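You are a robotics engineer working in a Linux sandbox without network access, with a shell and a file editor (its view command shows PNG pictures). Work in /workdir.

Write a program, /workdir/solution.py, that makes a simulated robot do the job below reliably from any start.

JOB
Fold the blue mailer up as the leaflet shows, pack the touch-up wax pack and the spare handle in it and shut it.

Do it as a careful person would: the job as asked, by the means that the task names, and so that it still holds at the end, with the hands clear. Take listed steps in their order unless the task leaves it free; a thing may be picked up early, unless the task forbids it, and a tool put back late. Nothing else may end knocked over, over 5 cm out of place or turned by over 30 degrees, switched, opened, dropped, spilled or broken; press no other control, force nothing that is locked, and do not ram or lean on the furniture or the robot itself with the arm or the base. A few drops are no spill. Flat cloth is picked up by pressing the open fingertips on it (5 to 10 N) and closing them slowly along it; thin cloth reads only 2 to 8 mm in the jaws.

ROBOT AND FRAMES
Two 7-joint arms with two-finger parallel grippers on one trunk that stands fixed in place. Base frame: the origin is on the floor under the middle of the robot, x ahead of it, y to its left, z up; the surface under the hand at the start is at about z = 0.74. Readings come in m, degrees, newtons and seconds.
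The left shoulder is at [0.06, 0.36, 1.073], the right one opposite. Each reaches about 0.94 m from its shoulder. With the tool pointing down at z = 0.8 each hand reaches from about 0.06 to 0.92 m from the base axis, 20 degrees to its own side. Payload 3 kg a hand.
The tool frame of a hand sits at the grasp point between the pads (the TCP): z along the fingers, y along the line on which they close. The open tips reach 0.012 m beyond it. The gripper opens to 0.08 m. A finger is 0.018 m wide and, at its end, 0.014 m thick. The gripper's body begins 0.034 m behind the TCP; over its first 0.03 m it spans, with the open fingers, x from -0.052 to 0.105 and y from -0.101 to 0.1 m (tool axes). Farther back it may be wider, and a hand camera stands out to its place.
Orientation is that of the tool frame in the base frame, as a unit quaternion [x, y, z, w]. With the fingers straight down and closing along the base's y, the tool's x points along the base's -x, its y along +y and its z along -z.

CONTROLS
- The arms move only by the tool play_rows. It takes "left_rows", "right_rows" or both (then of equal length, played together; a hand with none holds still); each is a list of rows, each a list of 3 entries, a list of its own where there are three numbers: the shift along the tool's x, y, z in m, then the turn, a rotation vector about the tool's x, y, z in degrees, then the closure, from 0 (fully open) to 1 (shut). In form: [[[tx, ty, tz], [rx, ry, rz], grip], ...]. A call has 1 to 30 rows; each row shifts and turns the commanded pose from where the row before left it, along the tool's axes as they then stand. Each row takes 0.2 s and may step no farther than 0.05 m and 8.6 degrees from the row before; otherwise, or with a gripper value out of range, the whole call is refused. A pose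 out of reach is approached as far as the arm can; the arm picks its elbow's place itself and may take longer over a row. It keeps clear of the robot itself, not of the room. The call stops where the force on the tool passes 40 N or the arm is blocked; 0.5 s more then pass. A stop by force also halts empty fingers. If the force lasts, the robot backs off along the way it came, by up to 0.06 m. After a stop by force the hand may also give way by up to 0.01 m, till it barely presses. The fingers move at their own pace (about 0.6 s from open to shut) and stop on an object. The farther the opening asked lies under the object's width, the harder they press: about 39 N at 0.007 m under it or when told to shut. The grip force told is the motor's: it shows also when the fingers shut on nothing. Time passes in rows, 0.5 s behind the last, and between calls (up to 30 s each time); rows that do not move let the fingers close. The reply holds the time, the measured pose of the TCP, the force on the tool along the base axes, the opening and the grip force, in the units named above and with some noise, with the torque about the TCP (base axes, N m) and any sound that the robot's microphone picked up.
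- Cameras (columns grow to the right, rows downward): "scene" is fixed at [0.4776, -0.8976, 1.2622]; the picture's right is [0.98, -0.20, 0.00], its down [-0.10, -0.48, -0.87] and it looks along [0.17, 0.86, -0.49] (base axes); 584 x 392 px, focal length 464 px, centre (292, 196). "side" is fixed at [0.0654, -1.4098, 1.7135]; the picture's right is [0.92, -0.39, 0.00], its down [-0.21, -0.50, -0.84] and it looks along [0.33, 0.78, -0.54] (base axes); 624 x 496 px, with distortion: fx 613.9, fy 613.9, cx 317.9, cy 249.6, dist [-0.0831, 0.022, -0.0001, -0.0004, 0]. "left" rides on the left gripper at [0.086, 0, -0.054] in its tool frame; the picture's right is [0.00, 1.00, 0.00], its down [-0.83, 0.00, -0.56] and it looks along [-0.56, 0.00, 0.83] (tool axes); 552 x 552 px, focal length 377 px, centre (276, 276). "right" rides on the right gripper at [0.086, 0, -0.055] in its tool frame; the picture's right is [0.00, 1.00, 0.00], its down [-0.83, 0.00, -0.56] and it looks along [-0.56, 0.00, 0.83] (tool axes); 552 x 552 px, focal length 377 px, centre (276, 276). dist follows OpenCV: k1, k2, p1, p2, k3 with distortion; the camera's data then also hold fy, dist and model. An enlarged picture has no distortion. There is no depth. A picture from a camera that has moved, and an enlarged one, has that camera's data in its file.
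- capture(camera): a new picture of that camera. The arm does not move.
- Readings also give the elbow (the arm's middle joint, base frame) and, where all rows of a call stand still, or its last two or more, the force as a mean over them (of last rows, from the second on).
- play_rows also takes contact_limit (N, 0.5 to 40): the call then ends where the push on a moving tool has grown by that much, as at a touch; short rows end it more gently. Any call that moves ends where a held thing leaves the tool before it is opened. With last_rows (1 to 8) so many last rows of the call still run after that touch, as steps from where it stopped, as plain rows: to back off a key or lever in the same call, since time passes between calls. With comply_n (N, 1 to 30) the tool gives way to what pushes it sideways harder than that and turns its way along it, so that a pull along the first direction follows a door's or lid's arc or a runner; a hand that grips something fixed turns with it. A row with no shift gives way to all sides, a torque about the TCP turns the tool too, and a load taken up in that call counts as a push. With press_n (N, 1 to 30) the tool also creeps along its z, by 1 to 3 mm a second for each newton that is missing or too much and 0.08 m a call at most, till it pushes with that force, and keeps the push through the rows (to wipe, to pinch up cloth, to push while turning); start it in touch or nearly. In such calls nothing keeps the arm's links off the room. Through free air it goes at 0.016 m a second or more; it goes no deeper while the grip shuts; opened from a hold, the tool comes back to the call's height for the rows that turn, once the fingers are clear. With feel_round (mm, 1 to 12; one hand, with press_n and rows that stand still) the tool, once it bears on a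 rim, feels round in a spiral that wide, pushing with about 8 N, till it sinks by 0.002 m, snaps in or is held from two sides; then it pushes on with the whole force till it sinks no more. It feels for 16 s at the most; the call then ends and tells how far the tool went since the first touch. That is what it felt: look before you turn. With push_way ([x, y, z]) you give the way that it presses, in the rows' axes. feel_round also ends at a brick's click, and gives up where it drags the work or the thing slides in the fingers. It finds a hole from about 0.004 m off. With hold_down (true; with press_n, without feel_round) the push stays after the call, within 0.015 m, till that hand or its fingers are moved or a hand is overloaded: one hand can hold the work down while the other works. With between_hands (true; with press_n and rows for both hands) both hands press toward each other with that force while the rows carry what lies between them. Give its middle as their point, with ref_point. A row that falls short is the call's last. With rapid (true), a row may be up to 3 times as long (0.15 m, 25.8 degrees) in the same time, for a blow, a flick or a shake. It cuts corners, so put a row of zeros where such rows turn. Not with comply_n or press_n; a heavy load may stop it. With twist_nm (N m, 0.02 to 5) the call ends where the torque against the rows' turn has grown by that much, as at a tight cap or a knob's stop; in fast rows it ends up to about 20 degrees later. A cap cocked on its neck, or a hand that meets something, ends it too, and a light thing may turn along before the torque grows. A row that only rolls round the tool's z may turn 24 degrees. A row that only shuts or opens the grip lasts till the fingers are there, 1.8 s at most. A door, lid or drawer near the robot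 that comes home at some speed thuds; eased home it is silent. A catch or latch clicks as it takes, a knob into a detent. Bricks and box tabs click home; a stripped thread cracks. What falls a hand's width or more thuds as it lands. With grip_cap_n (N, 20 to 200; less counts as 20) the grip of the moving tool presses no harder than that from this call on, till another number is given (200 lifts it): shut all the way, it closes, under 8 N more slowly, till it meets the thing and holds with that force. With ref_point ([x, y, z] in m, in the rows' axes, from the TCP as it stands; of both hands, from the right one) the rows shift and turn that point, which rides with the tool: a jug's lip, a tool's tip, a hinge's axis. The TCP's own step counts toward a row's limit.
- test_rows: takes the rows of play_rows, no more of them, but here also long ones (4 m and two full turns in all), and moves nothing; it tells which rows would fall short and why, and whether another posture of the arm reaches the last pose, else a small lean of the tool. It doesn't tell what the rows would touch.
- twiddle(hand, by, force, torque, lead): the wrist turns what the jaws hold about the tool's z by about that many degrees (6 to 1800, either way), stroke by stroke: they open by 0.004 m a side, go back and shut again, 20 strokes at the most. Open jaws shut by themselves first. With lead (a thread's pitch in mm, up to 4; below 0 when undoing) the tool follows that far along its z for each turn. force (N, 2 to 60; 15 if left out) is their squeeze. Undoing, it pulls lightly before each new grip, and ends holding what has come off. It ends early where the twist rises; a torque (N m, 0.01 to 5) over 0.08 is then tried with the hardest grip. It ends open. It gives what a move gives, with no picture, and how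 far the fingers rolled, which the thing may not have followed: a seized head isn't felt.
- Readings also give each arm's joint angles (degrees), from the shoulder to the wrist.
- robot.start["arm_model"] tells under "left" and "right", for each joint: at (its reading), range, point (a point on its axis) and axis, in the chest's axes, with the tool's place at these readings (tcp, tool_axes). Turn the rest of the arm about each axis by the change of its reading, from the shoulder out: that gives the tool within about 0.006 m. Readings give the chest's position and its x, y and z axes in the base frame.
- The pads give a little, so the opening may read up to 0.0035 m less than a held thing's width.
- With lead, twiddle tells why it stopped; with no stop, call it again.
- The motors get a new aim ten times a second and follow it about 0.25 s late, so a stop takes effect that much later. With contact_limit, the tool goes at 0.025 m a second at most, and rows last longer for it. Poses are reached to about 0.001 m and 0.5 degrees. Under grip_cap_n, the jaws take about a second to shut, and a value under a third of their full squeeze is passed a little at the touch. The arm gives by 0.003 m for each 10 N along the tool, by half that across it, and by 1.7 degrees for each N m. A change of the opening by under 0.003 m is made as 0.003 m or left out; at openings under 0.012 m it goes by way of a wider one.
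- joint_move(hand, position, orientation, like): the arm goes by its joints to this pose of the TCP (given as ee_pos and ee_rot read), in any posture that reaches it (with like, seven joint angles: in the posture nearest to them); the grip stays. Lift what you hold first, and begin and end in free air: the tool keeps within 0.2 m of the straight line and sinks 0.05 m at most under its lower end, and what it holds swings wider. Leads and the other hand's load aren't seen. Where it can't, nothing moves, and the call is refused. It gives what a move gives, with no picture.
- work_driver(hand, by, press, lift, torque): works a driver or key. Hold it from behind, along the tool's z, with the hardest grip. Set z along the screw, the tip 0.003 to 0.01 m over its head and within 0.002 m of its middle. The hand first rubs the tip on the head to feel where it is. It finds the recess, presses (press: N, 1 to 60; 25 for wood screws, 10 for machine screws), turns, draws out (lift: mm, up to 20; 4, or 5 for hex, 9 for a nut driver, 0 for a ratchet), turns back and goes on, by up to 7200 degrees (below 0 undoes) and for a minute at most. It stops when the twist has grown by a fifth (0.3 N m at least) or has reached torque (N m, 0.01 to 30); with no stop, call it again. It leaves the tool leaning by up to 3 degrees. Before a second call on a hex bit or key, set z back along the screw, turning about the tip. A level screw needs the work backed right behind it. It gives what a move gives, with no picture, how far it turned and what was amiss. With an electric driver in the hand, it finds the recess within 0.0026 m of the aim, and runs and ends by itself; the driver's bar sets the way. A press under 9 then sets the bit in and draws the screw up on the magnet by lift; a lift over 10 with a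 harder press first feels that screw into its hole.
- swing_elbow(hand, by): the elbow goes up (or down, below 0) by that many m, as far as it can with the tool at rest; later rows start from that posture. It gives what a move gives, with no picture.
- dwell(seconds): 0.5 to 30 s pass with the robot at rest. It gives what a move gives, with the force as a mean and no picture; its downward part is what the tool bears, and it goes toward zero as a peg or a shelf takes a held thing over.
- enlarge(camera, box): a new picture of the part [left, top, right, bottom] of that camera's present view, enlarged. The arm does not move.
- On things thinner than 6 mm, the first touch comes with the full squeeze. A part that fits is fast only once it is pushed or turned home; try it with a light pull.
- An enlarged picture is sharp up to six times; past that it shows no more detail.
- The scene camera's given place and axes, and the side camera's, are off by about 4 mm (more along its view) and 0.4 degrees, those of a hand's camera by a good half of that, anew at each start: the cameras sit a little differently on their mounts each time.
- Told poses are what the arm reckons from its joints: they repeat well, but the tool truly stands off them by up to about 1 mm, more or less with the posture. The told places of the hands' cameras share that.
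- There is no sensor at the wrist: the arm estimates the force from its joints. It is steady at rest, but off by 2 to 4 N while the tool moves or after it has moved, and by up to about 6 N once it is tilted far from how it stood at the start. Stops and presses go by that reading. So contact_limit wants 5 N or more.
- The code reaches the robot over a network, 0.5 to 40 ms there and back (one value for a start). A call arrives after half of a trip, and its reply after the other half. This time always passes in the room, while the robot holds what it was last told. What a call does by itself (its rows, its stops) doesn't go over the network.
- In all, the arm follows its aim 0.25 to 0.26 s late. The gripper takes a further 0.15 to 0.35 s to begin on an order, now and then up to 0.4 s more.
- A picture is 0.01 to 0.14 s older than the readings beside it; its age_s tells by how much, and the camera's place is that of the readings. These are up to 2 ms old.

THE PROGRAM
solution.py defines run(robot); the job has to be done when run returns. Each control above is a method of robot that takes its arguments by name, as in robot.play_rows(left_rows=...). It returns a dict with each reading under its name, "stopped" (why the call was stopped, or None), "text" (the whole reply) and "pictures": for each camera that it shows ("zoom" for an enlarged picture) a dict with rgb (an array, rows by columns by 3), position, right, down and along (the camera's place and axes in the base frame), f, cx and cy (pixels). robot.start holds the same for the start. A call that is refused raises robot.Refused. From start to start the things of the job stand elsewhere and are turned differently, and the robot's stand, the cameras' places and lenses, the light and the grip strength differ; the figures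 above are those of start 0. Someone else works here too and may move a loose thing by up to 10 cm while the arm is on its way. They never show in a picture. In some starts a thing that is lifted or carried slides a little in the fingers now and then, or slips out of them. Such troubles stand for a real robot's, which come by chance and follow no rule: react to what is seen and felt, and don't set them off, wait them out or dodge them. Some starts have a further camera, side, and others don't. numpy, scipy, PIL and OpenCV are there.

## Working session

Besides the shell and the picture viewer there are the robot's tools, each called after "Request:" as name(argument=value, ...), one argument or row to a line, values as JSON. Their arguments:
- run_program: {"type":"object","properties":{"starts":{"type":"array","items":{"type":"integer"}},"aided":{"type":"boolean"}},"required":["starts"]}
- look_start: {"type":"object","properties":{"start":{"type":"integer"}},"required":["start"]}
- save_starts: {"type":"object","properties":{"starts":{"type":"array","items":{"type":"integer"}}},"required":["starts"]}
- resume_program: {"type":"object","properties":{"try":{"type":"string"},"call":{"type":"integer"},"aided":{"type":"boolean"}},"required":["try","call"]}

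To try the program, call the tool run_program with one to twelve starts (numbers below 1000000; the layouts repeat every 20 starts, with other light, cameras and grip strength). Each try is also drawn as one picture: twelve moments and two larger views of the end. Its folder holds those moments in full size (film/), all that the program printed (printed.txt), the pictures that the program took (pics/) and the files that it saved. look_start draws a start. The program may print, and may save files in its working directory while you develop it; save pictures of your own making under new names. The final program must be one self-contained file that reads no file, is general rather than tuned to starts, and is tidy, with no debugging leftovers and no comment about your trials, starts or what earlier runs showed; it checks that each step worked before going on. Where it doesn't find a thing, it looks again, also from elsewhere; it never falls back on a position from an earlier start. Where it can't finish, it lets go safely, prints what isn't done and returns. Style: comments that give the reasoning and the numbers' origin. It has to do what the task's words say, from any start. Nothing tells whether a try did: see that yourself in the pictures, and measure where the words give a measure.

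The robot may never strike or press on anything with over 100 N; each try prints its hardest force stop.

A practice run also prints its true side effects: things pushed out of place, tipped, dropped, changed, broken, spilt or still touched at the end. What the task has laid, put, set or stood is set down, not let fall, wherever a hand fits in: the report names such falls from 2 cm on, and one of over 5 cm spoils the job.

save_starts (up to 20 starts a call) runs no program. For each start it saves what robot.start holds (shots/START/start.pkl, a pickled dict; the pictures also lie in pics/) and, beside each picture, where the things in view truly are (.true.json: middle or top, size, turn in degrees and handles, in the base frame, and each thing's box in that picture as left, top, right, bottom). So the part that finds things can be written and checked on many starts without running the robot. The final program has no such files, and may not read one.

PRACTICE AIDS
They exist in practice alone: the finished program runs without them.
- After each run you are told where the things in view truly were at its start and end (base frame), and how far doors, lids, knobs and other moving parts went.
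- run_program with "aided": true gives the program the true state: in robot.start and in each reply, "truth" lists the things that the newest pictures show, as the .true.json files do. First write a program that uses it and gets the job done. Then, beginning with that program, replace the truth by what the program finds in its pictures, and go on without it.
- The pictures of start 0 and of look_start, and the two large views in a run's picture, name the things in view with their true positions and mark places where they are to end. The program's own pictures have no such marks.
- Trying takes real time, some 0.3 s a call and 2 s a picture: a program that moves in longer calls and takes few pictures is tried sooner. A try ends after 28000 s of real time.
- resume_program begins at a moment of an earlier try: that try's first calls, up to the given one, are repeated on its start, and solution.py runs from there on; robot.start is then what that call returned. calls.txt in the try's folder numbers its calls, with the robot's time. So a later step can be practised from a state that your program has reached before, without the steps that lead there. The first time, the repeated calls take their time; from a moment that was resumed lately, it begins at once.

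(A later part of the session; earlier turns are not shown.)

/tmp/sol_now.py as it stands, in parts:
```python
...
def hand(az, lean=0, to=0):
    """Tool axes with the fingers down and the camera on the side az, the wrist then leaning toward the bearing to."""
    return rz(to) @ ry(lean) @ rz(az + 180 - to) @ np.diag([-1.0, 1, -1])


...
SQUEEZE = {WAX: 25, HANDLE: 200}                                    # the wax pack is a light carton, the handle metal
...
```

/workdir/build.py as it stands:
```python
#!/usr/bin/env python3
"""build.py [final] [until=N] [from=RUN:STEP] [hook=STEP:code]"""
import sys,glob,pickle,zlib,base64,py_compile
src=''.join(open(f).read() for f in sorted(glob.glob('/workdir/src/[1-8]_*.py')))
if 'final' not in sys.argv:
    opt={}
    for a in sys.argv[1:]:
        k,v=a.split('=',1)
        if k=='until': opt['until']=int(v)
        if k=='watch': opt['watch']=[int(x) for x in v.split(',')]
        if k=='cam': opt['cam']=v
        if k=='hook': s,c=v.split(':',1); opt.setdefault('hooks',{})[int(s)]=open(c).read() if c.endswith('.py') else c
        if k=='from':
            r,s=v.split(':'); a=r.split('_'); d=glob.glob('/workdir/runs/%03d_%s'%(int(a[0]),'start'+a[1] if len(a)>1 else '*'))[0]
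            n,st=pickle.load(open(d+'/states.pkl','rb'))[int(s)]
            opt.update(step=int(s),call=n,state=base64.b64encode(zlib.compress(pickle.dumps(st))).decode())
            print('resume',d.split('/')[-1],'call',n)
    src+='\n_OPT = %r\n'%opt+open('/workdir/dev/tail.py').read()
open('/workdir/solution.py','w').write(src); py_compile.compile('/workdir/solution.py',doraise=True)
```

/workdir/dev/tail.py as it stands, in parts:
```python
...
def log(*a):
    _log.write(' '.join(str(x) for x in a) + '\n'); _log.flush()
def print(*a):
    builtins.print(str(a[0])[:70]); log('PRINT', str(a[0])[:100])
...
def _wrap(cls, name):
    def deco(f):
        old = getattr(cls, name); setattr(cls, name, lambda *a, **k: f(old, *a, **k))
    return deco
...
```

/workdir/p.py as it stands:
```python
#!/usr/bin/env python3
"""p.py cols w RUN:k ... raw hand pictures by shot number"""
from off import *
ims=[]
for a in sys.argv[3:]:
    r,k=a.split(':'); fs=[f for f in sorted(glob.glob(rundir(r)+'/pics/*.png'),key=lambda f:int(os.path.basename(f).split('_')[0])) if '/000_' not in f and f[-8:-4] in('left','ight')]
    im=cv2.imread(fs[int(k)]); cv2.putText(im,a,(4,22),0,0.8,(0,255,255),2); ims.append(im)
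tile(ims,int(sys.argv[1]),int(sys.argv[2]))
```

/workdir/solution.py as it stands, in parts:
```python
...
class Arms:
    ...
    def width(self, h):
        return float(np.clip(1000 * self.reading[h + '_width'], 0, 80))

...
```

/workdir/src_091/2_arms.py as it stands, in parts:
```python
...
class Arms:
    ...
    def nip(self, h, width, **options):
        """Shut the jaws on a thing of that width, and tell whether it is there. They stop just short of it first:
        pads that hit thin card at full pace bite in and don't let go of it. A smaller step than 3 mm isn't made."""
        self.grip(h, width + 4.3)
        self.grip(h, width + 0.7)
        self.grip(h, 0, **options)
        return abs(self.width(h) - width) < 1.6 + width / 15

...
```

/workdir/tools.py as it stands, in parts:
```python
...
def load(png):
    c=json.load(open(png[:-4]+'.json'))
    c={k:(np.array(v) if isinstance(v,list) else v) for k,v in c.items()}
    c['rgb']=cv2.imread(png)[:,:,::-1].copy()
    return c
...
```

```bash
cd /workdir && cp solution.py final_091.py && cat dev/tail.py | head -90 && grep -n "def plan" -A40 src/7_job.py; grep -n "DEEP\|SHALLOW\|SQUEEZE\|def hang" src/*.py | head -20; grep -n "Lie(" -B8 -A12 src/*.py | cut -c1-170 | head -90
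```

```text
# ======================================================================== development only
import pickle, time, base64, zlib, traceback, builtins
np.set_printoptions(precision=1, suppress=True, linewidth=220)
_log = open('log.txt', 'w')
def log(*a):
    _log.write(' '.join(str(x) for x in a) + '\n'); _log.flush()
def print(*a):
    builtins.print(str(a[0])[:70]); log('PRINT', str(a[0])[:100])
def _short(n):
    if isinstance(n, str): return {'base': 'tip', 'front': 'F', 'back': 'B', 'lid': 'L', 'tuck': 'T'}[n]
    return {'front ear': 'fe', 'back ear': 'be', 'wing': 'w', 'outer': 'o', 'top': 't', 'inner': 'i'}[n[0]] + '+-'[n[1] < 0]
def _true_name(n):
    if isinstance(n, str): return {'base': '', 'front': 'front wall', 'back': 'back wall', 'lid': 'lid', 'tuck': 'tuck flap'}[n]
    return ('right ' if n[1] > 0 else 'left ') + {'wing': 'lid wing', 'outer': 'outer wall', 'top': 'wall top', 'inner': 'inner wall'}.get(n[0], n[0])
class _Proxy:
    def __init__(s, robot):
        s._r, s.start, s.Refused, s.n, s.T, s.fresh, s.t = robot, robot.start, robot.Refused, _OPT.get('call', 0), {}, set(), 0
        s.shots, s.peak, s.trace = [], 0, []
        s._note(robot.start)
    def _note(s, r):
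        s.t = r.get('t', s.t)
        if 'truth' in r: s.fresh = set()
        for t in r.get('truth', []):
            n = t['name'].replace('blue mailer ', ''); s.T[n] = dict(t, t=s.t); s.fresh.add(n)
        for h in SIDE:
            if h + '_wrist_force' in r: s.peak = max(s.peak, np.linalg.norm(r[h + '_wrist_force']))
    def __getattr__(s, name):
        def call(**kw):
            try: r = getattr(s._r, name)(**kw)
            except s.Refused as e:
                s.n += 1; log('  REFUSED', name, str(e)[:200]); raise
            s.n += 1; s._note(r)
            s.trace.append((s.n, name, s.t, {'A': {n: s.T[n]['now'] for n in s.fresh if 'now' in s.T[n]}, **{k: v for k, v in r.items() if k.startswith(('left_', 'right_'))}}))
            if r.get('stopped'): log('  STOP #%d' % s.n, r['stopped'][:90], np.array(r['left_wrist_force']), np.array(r['right_wrist_force']))
            for l in r['text'].split('\n'):
                if l.startswith('heard') or 'out of reach' in l: log('  #%d' % s.n, l[:170], *([np.round(r[h + k], 3).tolist() for h in SIDE for k in ('_ee_pos', '_joint angles')] if 'reach' in l else ()))
            if name in ('play_rows', 'joint_move') and _count[0] - 1 in _OPT.get('watch', ()):
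                s.n += 1; s._r.capture(camera=_OPT.get('cam', 'scene'))
            return r
        return call
def _true_frame(P):
    m = P.T.get('blue mailer')
    if not m: return None
    A = [(0, 0)]; B = [m['centre'][:2]]
    for n, q in (('front wall', (0, -54)), ('back wall', (0, 54)), ('right outer wall', (93.2, 0)), ('left outer wall', (-93.2, 0))):
        if n in P.T and abs(P.T[n]['t'] - m['t']) < 0.5: A.append(q); B.append(P.T[n]['pivot'][:2])
    A = np.array(A, float); B = np.array(B) * 1000; a = A - A.mean(0); b = B - B.mean(0); yaw = m['yaw']
    if len(A) > 2: yaw += np.clip(wrap(np.degrees(np.arctan2((a[:, 0] * b[:, 1] - a[:, 1] * b[:, 0]).sum(), (a * b).sum())) - yaw), -0.5, 0.5)
    return Frame(*(B - A @ rz(yaw)[:2, :2].T).mean(0), yaw)
Frame.__repr__ = lambda f: '(%.1f %.1f %.1f)' % (f.c[0], f.c[1], f.yaw)
def _describe(job, m):
    P = job.robot; T = _true_frame(P); s = repr(m.frame)
    if T: s += ' err[%.1f %.1f %.1f%s]' % (*((m.frame.c - T.c) @ T.R)[:2], wrap(m.frame.yaw - T.yaw), '' if P.t - P.T['blue mailer']['t'] < 2 else '?')
    for n, a in m.angles.items():
        if n == 'base' and not a: continue
        t = P.T.get(_true_name(n)); s += ' %s%.0f' % (_short(n), a)
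        if t and P.t - t['t'] < 2 and abs(t['now'] - a) > 2.5: s += '(%.0f)' % t['now']
    return s
def _state(job):
    d = {k: v for k, v in vars(job).items() if k not in ('robot', 'arms')}
    def plain(v):
        if isinstance(v, Frame): return ('Frame', v.c[0], v.c[1], v.yaw)
        if isinstance(v, Mailer): return ('Mailer', plain(v.frame), v.angles)
        if isinstance(v, Pose): return ('Pose', *v)
        if isinstance(v, Lie): return ('Lie', [l is v for l in LIES].index(True))
        if isinstance(v, Place): return ('Place', plain(v.lie), plain(v.frame))
        if type(v) is tuple and v and isinstance(v[0], Lie): return [plain(x) for x in v]
        if isinstance(v, dict): return {k: plain(x) for k, x in v.items()}
        return v
    return plain({'job': d, 'arms': {k: v for k, v in vars(job.arms).items() if k not in ('robot', 'reading')}})
def _revive(v):
    if isinstance(v, tuple) and v and isinstance(v[0], str):
        if v[0] == 'Frame': return Frame(*v[1:])
        if v[0] == 'Mailer': return Mailer(_revive(v[1]), v[2])
        if v[0] == 'Pose': return Pose(*v[1:])
        if v[0] == 'Item': return LIES[0 if v[1] == WAX else 2]
        if v[0] == 'Lie': return LIES[v[1]]
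        if v[0] == 'Place': return Place(_revive(v[1]), _revive(v[2]))
    if isinstance(v, list): return tuple(_revive(x) for x in v)
    if isinstance(v, dict): return {k: _revive(x) for k, x in v.items()}
    return v
def _wrap(cls, name):
    def deco(f):
        old = getattr(cls, name); setattr(cls, name, lambda *a, **k: f(old, *a, **k))
    return deco
@_wrap(Job, 'shoot')
def _(old, job, h):
    v = old(job, h); r = dict(job.arms.reading); r.pop('truth', None); r.pop('arm_model', None)
    r['pictures'] = {h: {k: x for k, x in r['pictures'][h].items() if k != 'rgb'}}
848:    def plan(self):
849-        """The steps in their order, as (what, step, arguments...)."""
850-        yield 'finding the blank', self.survey
851-        for item in (WAX, HANDLE):
852-            yield f'setting the {item} aside', self.park, item
853-        yield 'folding the front wall', self.fold_front
854-        yield 'starting the back wall', self.lift_back
855-        yield 'folding the back wall', self.fold_back
856-        yield 'turning the box to the robot', self.bring, 'square'
857-        for s in (-1, 1):
858-            yield f'folding the {HAND_AT[s]} front ear', self.fold_front_ear, s
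859-            yield f'folding the {HAND_AT[s]} back ear', self.fold_back_ear, s
860-        for s in (1, -1):           # side by side: an outer wall stays up only once its own tabs are in
861-            yield f'raising the {HAND_AT[s]} side wall', self.raise_side, s
862-            yield f'rolling the {HAND_AT[s]} side wall in', self.roll_side, s
863-        yield 'folding the left wing', self.fold_wing, -1, 62, 25
864-        yield 'folding the right wing', self.fold_wing, 1, -22, 12
865-        yield 'folding the tuck flap', self.fold_tuck
866-        for item in (WAX, HANDLE):
867-            yield f'packing the {item}', self.pack, item
868-        yield 'shutting the lid', self.shut
869-
870-
src/5_table.py:96:SQUEEZE = {WAX: 25, HANDLE: 200}                                    # the wax pack is a light carton, the handle metal
src/5_table.py:112:DEEP, SHALLOW = 16, 8
src/5_table.py:115:def hang(lie, bite):
src/6_poses.py:220:def middle_grasp(h, place, choices=(0, 180), bite=DEEP):
src/6_poses.py:229:    pose = middle_grasp(h, place, (90 - 90 * SIDE[h],) if place.lie.grip else (0, 180), SHALLOW)
src/6_poses.py:239:    (x, y, _), z = end.mean(0), end[:, 2].max() - SHALLOW
src/7_job.py:214:        if not self.arms.nip(h, self.taken[0].width, grip_cap_n=SQUEEZE[item]):
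src/7_job.py:267:        arms.grip(h, 0, grip_cap_n=SQUEEZE[item])
src/7_job.py:771:        low = hang(lie, SHALLOW) + 25
src/5_table.py-96-SQUEEZE = {WAX: 25, HANDLE: 200}                                    # the wax pack is a light carton, the handle metal
src/5_table.py-97-BOW = strap(mirrored([(62.5, 14.3), (41.5, 14.3), (34, 1), (25, -6.7), (13, -12.2), (4, -14.2)]), 4.5)
src/5_table.py-98-
src/5_table.py-99-# The ways in which an item can lie, x along its length: as it is found, and as it may land after a slip.
src/5_table.py-100-# The jaws close on `width` at y = grip, where it is `top` high. A fit counts from `overlap` on, less for a thin thing.
src/5_table.py-101-# way is the fingertips' (y, z) in the box. The fingers' flare lets the wax pack down no farther back than 10, so the
src/5_table.py-102-# handle is let down in front of it and pushes it back; that leaves 20 mm free along the front wall for the tuck flap.
src/5_table.py-103-Lie = namedtuple('Lie', 'item solids grip width top overlap way')
src/5_table.py:104:LIES = [Lie(WAX, laid(strap([(-45, 0), (45, 0)], 36), 18), 0, 36, 18, 0.8, [(10, 28)]),
src/5_table.py:105:        Lie(WAX, laid(strap([(-45, 0), (45, 0)], 18), 36), 0, 18, 36, 0.8, [(12, 33)]),
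src/5_table.py:106:        Lie(HANDLE, laid(BOW, 18), -14.2, 4.5, 18, 0.62, [(-15, 25), (-8, 25), (2, 26.5)]),
src/5_table.py:107:        Lie(HANDLE, stood(BOW, -1), 0, 18, 33, 0.62, [(-24, 40), (-2, 40), (-2, 30)]),
src/5_table.py:108:        Lie(HANDLE, stood(BOW, 1), 0, 18, 4.5, 0.62, [(6, 26)])]            # on the wax pack, as it hangs too high
src/5_table.py-109-Place = namedtuple('Place', 'lie frame')
src/5_table.py-110-
src/5_table.py-111-# How much of an item's height the jaws take. In the box they can't get far down, so there it is only the top.
src/5_table.py-112-DEEP, SHALLOW = 16, 8
src/5_table.py-113-
src/5_table.py-114-
src/5_table.py-115-def hang(lie, bite):
src/5_table.py-116-    """How far the item hangs below the fingertips, which keep 2 off the table."""
src/5_table.py-117-    return max(lie.top - bite, 2)
src/5_table.py-118-
src/5_table.py-119-
src/5_table.py-120-def item_image(item, view, mailer):
```

```bash
cd /workdir && ./p.py 4 400 91_314:6 91_314:7 91_314:12 91_314:17 91_314:18 91_314:22 91_314:23 91_314:24 2>&1 | tail -3; ls runs/091_start314/pics | grep png | head -40
```

```text
000_left.png
000_right.png
000_scene.png
000_side.png
007_left.png
009_right.png
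016_left.png
018_right.png
027_left.png
029_right.png
033_right.png
049_left.png
072_left.png
074_right.png
082_left.png
084_right.png
089_left.png
108_left.png
111_right.png
117_left.png
119_right.png
123_left.png
142_left.png
145_right.png
152_left.png
154_right.png
158_left.png
176_left.png
178_right.png
183_left.png
185_right.png
199_left.png
201_right.png
206_left.png
208_right.png
222_left.png
224_right.png
229_left.png
237_left.png
257_left.png
```

```bash
cd /workdir && python3 - <<'E'
import cv2, numpy as np
ims=[]
for n in ['049_left','089_left','123_left','158_left','072_left','108_left','142_left','176_left']:
    im=cv2.imread(f'runs/091_start314/pics/{n}.png'); cv2.putText(im,n,(4,22),0,0.8,(0,255,255),2); ims.append(cv2.resize(im,(420,420)))
cv2.imwrite('view/a.png',np.vstack([np.hstack(ims[:4]),np.hstack(ims[4:])]))
E
cat > hooks_nip.py <<'E'
E
sed -n 90,200p dev/tail.py | cut -c1-220; sed -n 95,128p src/2_arms.py
```

```text
    r['pictures'] = {h: {k: x for k, x in r['pictures'][h].items() if k != 'rgb'}}
    v.k = len(job.robot.shots)
    job.robot.shots.append(dict(h=h, wo=v.washed_out, call=job.robot.n, reading=r, error=job.errors[h].copy(), truth=dict(job.robot.T), t=job.robot.t,
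                                prior=job.mailer and (job.mailer.frame.c[0], job.mailer.frame.c[1], job.mailer.frame.yaw, dict(job.mailer.angles))))
    return v
@_wrap(Job, 'track')
def _(old, job, views, *a, **k):
    t0 = time.process_time(); m = old(job, views, *a, **k)
    for v in views: job.robot.shots[v.k]['fit'] = (m.frame.c[0], m.frame.c[1], m.frame.yaw, dict(m.angles))
    log('  v%s %.2f %.0fs' % (','.join(str(v.k) for v in views), agreement(m, views), time.process_time() - t0), _describe(job, m)); return m
_fit_item = fit_item
def fit_item(item, guess, views, *a, **k):
    f, o = _fit_item(item, guess, views, *a, **k); t = _P.T.get({'handle': 'spare handle', 'wax pack': 'touch-up wax pack'}[item.item])
    log('  v%s' % ','.join(str(v.k) for v in views), item.item, [l is item for l in LIES].index(True), f, '%.2f' % o, t and (t['centre'], t['yaw']) or ''); return f, o
@_wrap(Job, 'survey')
def _(old, job):
    try: old(job)
    finally: log('  edge', job.edge, job.errors, job.mailer and _describe(job, job.mailer))
class _Enough(BaseException): pass
_states = {}
@_wrap(Job, 'attempt')
def _(old, job, what, *a, **k):
    P = job.robot; i = _count[0]; _count[0] += 1
    if i < _OPT.get('step', 0): return
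    if i == _OPT.get('step', 0) and 'state' in _OPT:
        st = _revive(pickle.loads(zlib.decompress(base64.b64decode(_OPT['state']))))
        vars(job).update(st['job']); vars(job.arms).update(st['arms'])
        job.places = {n: Place(LIES[0 if n == WAX else 2], p) if isinstance(p, Frame) else p for n, p in job.places.items()}
    _states[i] = (P.n, _state(job))
    log('== %d %s  #%d t=%.0f peak=%.0f' % (i, what, P.n, P.t, P.peak)); P.peak = 0
    if i >= _OPT.get('until', 99): raise _Enough
    if i in _OPT.get('hooks', {}): exec(_OPT['hooks'][i], {**globals(), 'job': job})
    return old(job, what, *a, **k)
_count = [0]
_run = run
def run(robot):
    global _P
    _P = _Proxy(robot)
    try: _run(_P)
    except _Enough: pass
    except Exception: log(traceback.format_exc())
    finally:
        log('END #%d t=%.0f peak=%.0f cpu=%.0f' % (_P.n, _P.t, _P.peak, time.process_time()))
        pickle.dump(_states, open('states.pkl', 'wb')); pickle.dump(_P.shots, open('shots.pkl', 'wb')); pickle.dump(_P.trace, open('trace.pkl', 'wb'))
        distance, angle = self.error(h, aim)
        if distance > 1 or angle > 0.7:
            self.resync(h)
            self.move(h, aim)

    def approach(self, h, *poses):
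        self.move(h, *poses)
        self.settle(h)

    def bear(self, h, force):
        """Go on down till the upward force reads that much. The arm gives 1 mm for 2 to 3 N."""
        for _ in range(14):
            if self.lift(h) > force:
                return
            self.move(h, self.aim[h]._replace(p=self.aim[h].p - vec(0, 0, 1.5)))
        raise Trouble('nothing was felt under the hand')

    def press(self, h, pose_at, force):
        """Touch down and press with that force; pose_at(z) is the pose z above first touch."""
        idle = self.lift(h)
        self.feel(h, pose_at(2))
        self.move(h, pose_at(-2.5), step=3)
        self.bear(h, idle + force - 2)

    def grip(self, h, g, **options):
        self.move(h, self.aim[h]._replace(g=g), **options)

    def nip(self, h, width, **options):
        """Shut the jaws on a thing of that width, and tell whether it is there. They stop just short of it first:
        pads that hit thin card at full pace bite in and don't let go of it. A smaller step than 3 mm isn't made."""
        self.grip(h, width + 4.3)
        self.grip(h, width + 0.7)
        self.grip(h, 0, **options)
        return abs(self.width(h) - width) < 1.6 + width / 15
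```

View /workdir/view/a.png

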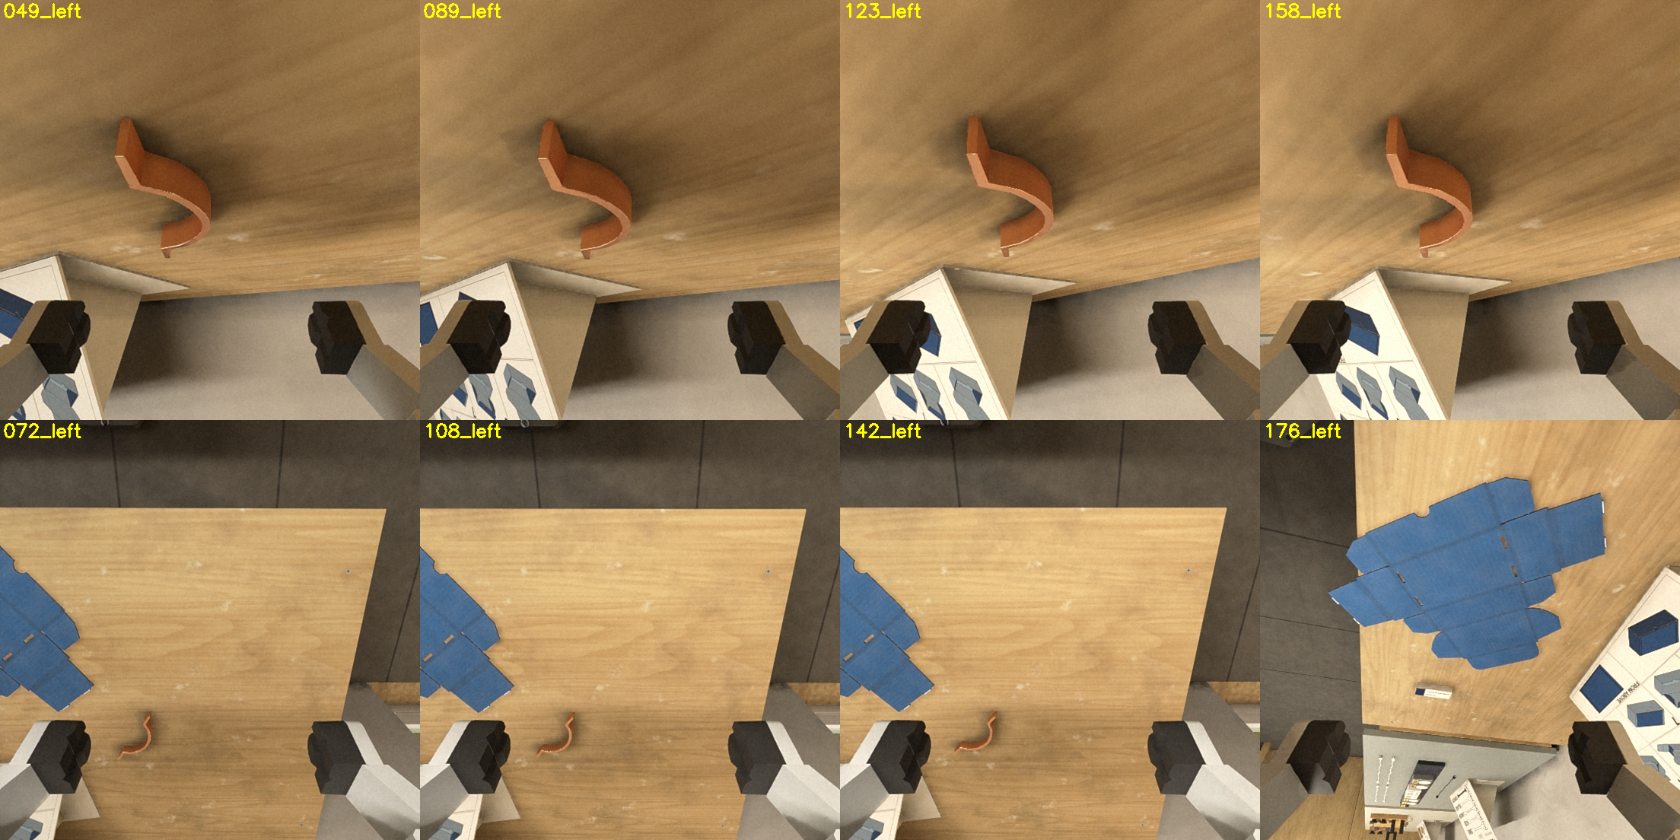

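```bash
cd /workdir && rm -f hooks_nip.py && cat >> dev/tail.py <<'E'
@_wrap(Arms, 'nip')
def _(old, arms, h, width, **k):
    ok = old(arms, h, width, **k)
    if width > 3.5: log('  nip', h, width, '-> %.2f' % arms.width(h), 'F %.0f' % arms.reading[h + '_gripper_force'], 'z-axis', np.round(arms.aim[h].R[:, 2], 2).tolist(), ok)
    return ok
E
./build.py until=3 && grep -n "^class" solution.py
```

```text
31:class Trouble(Exception):
98:class Frame:
122:class Arms:
331:class Blank:
369:class Mailer:
403:class View:
1063:class Job:
1958:class _Proxy:
2050:class _Enough(BaseException): pass
```

Request:
run_program(
  starts=[314],
)

```text
start 314: the program ran to its end; ended at 240 s after 173 calls; force stops 0; side effects: none; picture: runs/092_start314/film.png
truly, at the start (base frame, m): blue mailer middle [0.644, -0.04, 0.741], turned -142.0 degrees; touch-up wax pack middle [0.649, -0.34, 0.749], turned 10.0 degrees; blue mailer inside top [0.647, -0.043, 0.743], turned -142.0 degrees; spare handle middle [0.91, 0.211, 0.749], turned 156.0 degrees; blue mailer right lid wing middle [0.664, -0.236, 0.741], turned to 0.0 degrees (shut 90.0, open 0.0); blue mailer right back ear middle [0.605, -0.175, 0.741], turned to 0.0 degrees (shut 90.0, open 0.0); blue mailer right wall top middle [0.519, -0.136, 0.741], turned to 0.0 degrees (shut 90.0, open 0.0); blue mailer lid middle [0.746, -0.172, 0.741], turned to -0.0 degrees (shut 90.0, open 0.0); blue mailer right outer wall middle [0.546, -0.116, 0.741], turned to -0.0 degrees (shut 90.0, open 0.0); blue mailer right inner wall middle [0.493, -0.157, 0.741], turned to 0.0 degrees (shut 90.0, open 0.0); blue mailer back wall middle [0.696, -0.107, 0.741], turned to -0.0 degrees (shut 90.0, open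 0.0); blue mailer tuck flap middle [0.795, -0.235, 0.741], turned to -0.0 degrees (shut 90.0, open 0.0); blue mailer right front ear middle [0.503, -0.043, 0.741], turned to -0.0 degrees (shut 90.0, open 0.0); blue mailer left lid wing middle [0.829, -0.109, 0.741], turned to 0.0 degrees (shut 90.0, open 0.0); blue mailer left back ear middle [0.785, -0.036, 0.741], turned to 0.0 degrees (shut 90.0, open 0.0); blue mailer front wall middle [0.593, 0.027, 0.741], turned to 0.0 degrees (shut 90.0, open 0.0)
truly, at the end (base frame, m): blue mailer middle [0.644, -0.04, 0.741], turned -142.0 degrees; touch-up wax pack middle [0.67, -0.411, 0.749], turned 0.0 degrees; blue mailer inside top [0.647, -0.043, 0.743], turned -142.0 degrees; spare handle middle [0.786, 0.411, 0.749], turned 173.0 degrees; blue mailer left front ear middle [0.683, 0.096, 0.741], turned to -0.0 degrees (shut 90.0, open 0.0); blue mailer left inner wall middle [0.795, 0.077, 0.741], turned to 0.0 degrees (shut 90.0, open 0.0); blue mailer right lid wing middle [0.664, -0.236, 0.741], turned to 0.0 degrees (shut 90.0, open 0.0); blue mailer right back ear middle [0.605, -0.175, 0.741], turned to 0.0 degrees (shut 90.0, open 0.0); blue mailer left wall top middle [0.769, 0.057, 0.741], turned to 0.0 degrees (shut 90.0, open 0.0); blue mailer left outer wall middle [0.742, 0.036, 0.741], turned to -0.0 degrees (shut 90.0, open 0.0); blue mailer lid middle [0.746, -0.172, 0.741], turned to -0.0 degrees (shut 90.0, open 0.0); blue mailer right inner wall middle [0.493, -0.157, 0.741], turned to 0.0 degrees (shut 90.0, open 0.0); blue mailer right wall top middle [0.519, -0.136, 0.741], turned to 0.0 degrees (shut 90.0, open 0.0); blue mailer tuck flap middle [0.795, -0.235, 0.741], turned to -0.0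 degrees (shut 90.0, open 0.0); blue mailer right outer wall middle [0.546, -0.116, 0.741], turned to -0.0 degrees (shut 90.0, open 0.0); blue mailer back wall middle [0.696, -0.107, 0.741], turned to -0.0 degrees (shut 90.0, open 0.0)
truly, parts that move: blue mailer right lid wing turns from 90 (shut) to 0 (open) degrees: 0 at the start, 0 to 0 on the way, 0 at the end; blue mailer right back ear turns from 90 (shut) to 0 (open) degrees: 0 at the start, 0 to 0 on the way, 0 at the end; blue mailer right wall top turns from 90 (shut) to 0 (open) degrees: 0 at the start, 0 to 0 on the way, 0 at the end; blue mailer lid turns from 90 (shut) to 0 (open) degrees: -0 at the start, -0 to -0 on the way, -0 at the end; blue mailer right outer wall turns from 90 (shut) to 0 (open) degrees: -0 at the start, -0 to -0 on the way, -0 at the end; blue mailer right inner wall turns from 90 (shut) to 0 (open) degrees: 0 at the start, 0 to 0 on the way, 0 at the end; blue mailer back wall turns from 90 (shut) to 0 (open) degrees: -0 at the start, -0 to -0 on the way, -0 at the end; blue mailer tuck flap turns from 90 (shut) to 0 (open) degrees: -0 at the start, -0 to -0 on the way, -0 at the end
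setting the wax pack aside: stopped in row 5 (right hand): the force o
setting the handle aside: the jaws missed the handle
setting the handle aside: the jaws missed the handle
setting the handle aside: the jaws missed the handle
```

```bash
cd /workdir && cp final_091.py solution.py; cat runs/092_start314/log.txt | cut -c1-220
```

```text
== 0 finding the blank  #0 t=0 peak=0
  v0,1,2,3,4,5 wax pack 0 (648.3 -340.9 9.9) 0.96 
  v0,1,2,3,4,5 wax pack 0 (1074.6 638.0 -43.4) 0.49 
  v0,1,2,3,4,5 wax pack 0 (886.6 622.8 178.1) 0.58 
  v0,1,2,3,4,5 wax pack 1 (645.0 -337.7 22.4) 0.71 
  v0,1,2,3,4,5 wax pack 1 (1055.7 610.3 -14.9) 0.72 
  v0,1,2,3,4,5 wax pack 1 (878.7 598.5 165.6) 0.85 
  v0,1,2,3,4,5 handle 2 (907.4 209.8 155.6) 0.87 
  v0,1,2,3,4,5 handle 2 (894.8 -678.0 -153.7) 0.16 
  v0,1,2,3,4,5 handle 2 (959.5 185.5 -25.8) 0.67 
  v0,1,2,3,4,5 handle 3 (906.4 202.2 155.1) 0.46 
  v0,1,2,3,4,5 handle 3 (929.5 228.0 8.8) 0.48 
  v0,1,2,3,4,5 handle 3 (905.5 -703.0 3.1) 0.06 
  v0,1,2,3,4,5 handle 4 (940.0 191.7 139.9) 0.40 
  v0,1,2,3,4,5 handle 4 (899.1 221.9 -5.3) 0.47 
  v0,1,2,3,4,5 handle 4 (914.3 -694.3 12.8) 0.08 
  edge 487.7460899307139 {'left': array([ 2.2, -2.3,  1.6, -2. , -4. ,  1.9]), 'right': array([0.4, 0.6, 5.9, 2.8, 4.3, 2. ])} (642.6 -40.6 -142.2)
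== 1 setting the wax pack aside  #23 t=29 peak=3
  v6 wax pack 0 (647.6 -339.5 9.9) 0.99 
  v6 wax pack 0 (762.0 -261.0 30.0) 0.00 
  v6 wax pack 0 (762.0 -420.0 0.0) 0.00 
  v6 wax pack 1 (638.5 -340.1 13.4) 0.78 
  v6 wax pack 1 (747.0 -273.0 30.0) 0.00 
  v6 wax pack 1 (747.0 -411.0 0.0) 0.00 
  STOP #29 stopped in row 5 (right hand): the force on the tool changed by as much as was asked; the  [0.8 1.4 0.5] [ 0.  -0.4 -0.2]
PRINT setting the wax pack aside: stopped in row 5 (right hand): the force on the tool changed by as much 
  v7,8,9,10 wax pack 0 (606.4 -369.0 9.9) 0.98 
  v7,8,9,10 wax pack 0 (1085.0 640.0 108.3) 0.58 
  v7,8,9,10 wax pack 0 (962.1 646.0 78.5) 0.67 
  v7,8,9,10 wax pack 1 (603.5 -367.2 21.8) 0.70 
  v7,8,9,10 wax pack 1 (1078.2 625.7 120.4) 0.77 
  v7,8,9,10 wax pack 1 (931.9 631.2 -0.2) 0.75 
  v11 wax pack 0 (604.9 -367.9 10.0) 0.99 
  v11 wax pack 0 (720.0 -450.0 0.0) 0.00 
  v11 wax pack 0 (645.0 -246.0 120.0) 0.00 
  v11 wax pack 1 (594.7 -369.6 20.1) 0.78 
  v11 wax pack 1 (705.0 -438.0 0.0) 0.00 
  v11 wax pack 1 (702.0 -285.0 170.0) 0.00 
  nip right 36 -> 34.80 F 24 z-axis [0.0, 0.0, -1.0] True
== 2 setting the handle aside  #62 t=88 peak=3
  v12 handle 2 (908.1 209.9 156.1) 0.95 
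  v12 handle 2 (941.4 210.9 -5.8) 0.70 
  v12 handle 2 (807.0 243.0 170.0) 0.00 
  v12 handle 3 (913.2 211.4 170.5) 0.53 
  v12 handle 3 (895.9 219.0 144.3) 0.75 
  v12 handle 3 (915.0 333.0 10.0) 0.00 
  v12 handle 4 (891.0 222.8 160.7) 0.72 
  v12 handle 4 (854.2 257.8 135.0) 0.80 
  v12 handle 4 (930.0 336.0 10.0) 0.00 
  nip left 4.5 -> 6.40 F 34 z-axis [0.46, -0.2, -0.87] False
PRINT setting the handle aside: the jaws missed the handle
  v13,14,15,16 handle 2 (904.7 210.4 146.2) 0.89 
  v13,14,15,16 handle 2 (686.8 -692.8 127.5) 0.14 
  v13,14,15,16 handle 2 (933.6 -659.6 -66.6) 0.10 
  v13,14,15,16 handle 3 (901.0 205.0 145.2) 0.46 
  v13,14,15,16 handle 3 (617.3 -701.4 3.0) 0.05 
  v13,14,15,16 handle 3 (897.1 -703.8 2.7) 0.04 
  v13,14,15,16 handle 4 (931.6 187.5 131.9) 0.41 
  v13,14,15,16 handle 4 (659.4 -695.0 -1.6) 0.08 
  v13,14,15,16 handle 4 (926.5 -698.7 15.7) 0.03 
  v17 handle 2 (905.8 209.8 146.7) 0.95 
  v17 handle 2 (939.8 187.0 -34.6) 0.77 
  v17 handle 2 (813.0 258.0 160.0) 0.00 
  v17 handle 3 (908.2 210.5 159.0) 0.53 
  v17 handle 3 (970.3 148.2 136.6) 0.41 
  v17 handle 3 (975.0 330.0 0.0) 0.00 
  v17 handle 4 (890.3 225.6 150.9) 0.72 
  v17 handle 4 (935.6 197.1 149.4) 0.46 
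  v17 handle 4 (948.0 330.0 0.0) 0.00 
  nip left 4.5 -> 6.50 F 36 z-axis [0.42, -0.27, -0.87] False
PRINT setting the handle aside: the jaws missed the handle
  v18,19,20,21 handle 2 (901.9 210.6 139.4) 0.89 
  v18,19,20,21 handle 2 (952.0 -661.8 11.4) 0.14 
  v18,19,20,21 handle 2 (688.0 -690.1 133.5) 0.01 
  v18,19,20,21 handle 3 (898.1 206.4 137.2) 0.49 
  v18,19,20,21 handle 3 (905.8 -702.6 3.5) 0.10 
  v18,19,20,21 handle 3 (651.3 -707.0 5.9) 0.00 
  v18,19,20,21 handle 4 (922.8 197.4 105.6) 0.37 
  v18,19,20,21 handle 4 (1125.4 -732.2 14.6) 0.00 
  v18,19,20,21 handle 4 (647.4 -693.8 1.4) 0.02 
  v22 handle 2 (902.7 210.0 140.0) 0.95 
  v22 handle 2 (910.0 201.8 118.8) 0.85 
  v22 handle 2 (810.0 252.0 170.0) 0.00 
  v22 handle 3 (905.5 208.2 150.1) 0.54 
  v22 handle 3 (822.0 270.0 140.0) 0.00 
  v22 handle 3 (962.3 141.8 132.9) 0.42 
  v22 handle 4 (911.6 198.0 130.6) 0.51 
  v22 handle 4 (834.0 252.0 150.0) 0.00 
  v22 handle 4 (837.0 120.0 110.0) 0.00 
  nip left 4.5 -> 6.50 F 23 z-axis [0.44, -0.25, -0.86] False
PRINT setting the handle aside: the jaws missed the handle
  v23,24,25,26 handle 2 (900.2 210.4 135.6) 0.89 
  v23,24,25,26 handle 2 (903.9 242.1 -82.7) 0.72 
  v23,24,25,26 handle 2 (684.4 -686.8 138.7) 0.05 
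  v23,24,25,26 handle 3 (895.0 206.3 135.3) 0.53 
  v23,24,25,26 handle 3 (888.0 -695.6 12.1) 0.04 
  v23,24,25,26 handle 3 (625.6 -704.9 2.2) 0.02 
  v23,24,25,26 handle 4 (924.6 184.4 97.7) 0.40 
  v23,24,25,26 handle 4 (668.3 -696.8 6.4) 0.02 
  v23,24,25,26 handle 4 (902.8 -689.0 7.2) 0.00 
  v27 handle 2 (900.7 210.1 136.2) 0.95 
  v27 handle 2 (915.6 162.9 82.1) 0.71 
  v27 handle 2 (807.0 261.0 170.0) 0.00 
  v27 handle 3 (904.5 208.1 147.4) 0.53 
  v27 handle 3 (956.3 137.5 129.2) 0.41 
  v27 handle 3 (981.0 324.0 170.0) 0.00 
  v27 handle 4 (889.0 227.5 143.5) 0.68 
  v27 handle 4 (913.8 191.5 127.1) 0.52 
  v27 handle 4 (981.0 324.0 170.0) 0.00 
  nip left 4.5 -> 6.20 F 33 z-axis [0.42, -0.28, -0.86] True
== 3 folding the front wall  #173 t=240 peak=3
END #173 t=240 peak=0 cpu=13
```

```bash
cd /workdir && python3 - <<'E'
import pickle,glob,re,numpy as np
for d in sorted(glob.glob('runs/0[789]*_start*')):
    try: tr=pickle.load(open(d+'/trace.pkl','rb')); log=open(d+'/log.txt').read()
    except Exception: continue
    steps=[(m.group(1),int(m.group(2))) for m in re.finditer(r'== \d+ (.*?)  #(\d+)',log)]+[('end',10**6)]
    out=[]
    for (w,a),(_,b) in zip(steps,steps[1:]):
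        if 'handle' in w:
            ws=[]
            for n,name,t,r in tr:
                if a<n<=b:
                    for h in('left','right'):
                        if r.get(h+'_gripper_force',0)>12 and r[h+'_width']<0.03: ws.append(round(r[h+'_width']*1000,1))
            if ws: out.append((w[:4],ws[:8]))
    if out: print(d[5:],out)
E
sed -n 755,800p src/7_job.py; grep -n "nip(" src/*.py
```

```text
071_start54 [('sett', [0.0, 0.0, 0.0, 0.0, 0.0, 0.0, 0.0, 0.0])]
073_start39 [('sett', [3.2, 3.2, 5.3, 5.3, 5.3, 5.3])]
074_start28 [('sett', [3.4, 3.4, 5.9, 5.7, 5.5, 5.5, 5.5, 5.5])]
075_start54 [('sett', [6.2, 6.2, 6.2, 6.2])]
076_start54 [('sett', [3.0, 3.0, 3.5, 3.2, 5.4, 5.4, 5.4, 5.4])]
077_start35 [('sett', [5.2, 5.2, 5.2, 5.2])]
079_start117 [('sett', [5.3, 5.3, 5.3, 5.3]), ('pack', [5.3, 5.3, 5.3, 5.3, 5.3, 5.3, 5.3])]
079_start209 [('sett', [5.3, 5.3, 5.3, 5.4]), ('pack', [5.4, 5.6, 5.6, 5.6, 5.6, 5.6, 5.6])]
084_start209 [('pack', [5.4, 5.4, 5.3, 5.3, 5.3, 0.0, 0.0, 0.0])]
085_start209 [('pack', [5.3, 5.3, 5.3, 5.3, 5.3, 0.0, 0.0, 0.0])]
086_start117 [('pack', [5.3, 5.3, 5.3, 5.3, 5.3, 5.3])]
087_start209 [('pack', [5.3, 5.3, 5.3, 5.3, 5.3, 2.9, 2.9, 2.9])]
088_start209 [('pack', [5.4, 5.4, 5.4, 5.4, 5.4, 5.4, 5.3, 5.3])]
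089_start209 [('pack', [5.3, 5.3, 5.3, 5.3, 5.1, 5.4, 5.4, 5.4])]
090_start205 [('sett', [5.6, 5.3, 5.3, 5.3]), ('pack', [5.3, 5.3, 5.3, 5.3, 5.3, 5.3])]
090_start208 [('sett', [6.3, 6.3, 6.1, 6.1]), ('pack', [6.1, 5.9, 5.9, 5.9, 5.9, 5.9, 5.9, 2.9])]
092_start314 [('sett', [6.5, 6.4, 6.6, 6.5, 6.5, 6.5, 6.2, 6.2])]
        return False

    def pack(self, item):
        """Lay an item lengthwise in the box. The hand's body, 46 above the fingertips, comes to rest between the front
        wall and the lid, and gets lowest when it leans 8 degrees to the front."""
        arms = self.arms
        self.look()
        if self.places[item] is None and self.recover(item):
            return
        if self.mailer.frame.gap(self.station('square')) > 80:
            self.park(item)
            self.bring('square')
        if not self.handy(item, box_grasp):
            self.park(item)
        h = self.pick(item, box_grasp)
        M, s, lie = self.mailer.frame, -SIDE[h], self.taken[0]
        low = hang(lie, SHALLOW) + 25

        def pose(x, z, y=lie.way[0][0]):
            return M.pose((x, y, z), hand(outward(s), 8, -90))

        # The item stays low till the box has been measured again and only the wall is left to cross.
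        # At 120 the hand clears the wing.
        self.carry_item(h, arms.raised(h, low + 5), pose(s * 290, low), step=20)
        self.holder = h
        M = self.look()
        self.holder = None
        self.carry_item(h, pose(s * 260, low), pose(s * 190, 120), pose(0, 120), pose(0, 85), step=20)
        arms.settle(h)
        self.put_down(h, *[pose(0, z, y) for y, z in lie.way])
        view = self.box_view(h)
        if across_wall(view, M) or not in_box(item, view, M):
            raise Trouble('it is not to be seen in the box')

    # ----------------------------------------------------------------------------------------------- leaflet, picture 7

    def hold_side(self, s):
        h, M = HAND_AT[s], self.mailer.frame
        self.travel(h, wall_top_pose(M, s, 90))
        self.confirm(h)
        self.arms.press(h, lambda z: wall_top_pose(M, s, 64 + z), 17)
        return self.look()

    def check_hold(self):
        """The force sags by up to half while the lid is worked; with the tips off the wall, only drift is left."""
        if self.arms.lift(self.holder) < 6:
src/2_arms.py:122:    def nip(self, h, width, **options):
src/7_job.py:214:        if not self.arms.nip(h, self.taken[0].width, grip_cap_n=SQUEEZE[item]):
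src/7_job.py:391:        if not arms.nip(h, 3):
src/7_job.py:693:        if not arms.nip(h, 3):
```

```bash
cd /workdir && python3 - <<'E'
def sub(f,a,b):
    s=open(f).read(); assert s.count(a)==1,(f,a,s.count(a)); open(f,'w').write(s.replace(a,b))
sub('src/2_arms.py','''    def nip(self, h, width, **options):
        """Shut the jaws on a thing of that width, and tell whether it is there. They stop just short of it first:
        pads that hit thin card at full pace bite in and don't let go of it. A smaller step than 3 mm isn't made."""''',
'''    def nip(self, h, width, more=0, **options):
        """Shut the jaws on a thing of that width, or up to `more` wider, and tell whether it is there. They stop just
        short of it first: pads that hit thin card at full pace bite in and don't let go of it. A smaller step than
        3 mm isn't made."""''')
sub('src/2_arms.py','''        return abs(self.width(h) - width) < 1.6 + width / 15
''','''        slack = 1.6 + width / 15
        return -slack < self.width(h) - width < slack + more
''')
sub('src/7_job.py','''        if not self.arms.nip(h, self.taken[0].width, grip_cap_n=SQUEEZE[item]):''',
'''        # The handle's bow curves across a pad, and so reads 1 more than its thickness, or 2 in a leaning hand.
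        if not self.arms.nip(h, self.taken[0].width, more=2, grip_cap_n=SQUEEZE[item]):''')
E
./build.py && cat G
```

```text
#!/bin/bash
# G [run dir] : short log of the newest run without failed fits
d=${1:-$(ls -d /workdir/runs/* | tail -1)}; echo $d
grep -vE "(handle|pack) [0-9] \([^)]*\) 0\.[0-4]" $d/log.txt | cut -c1-${2:-100}
```

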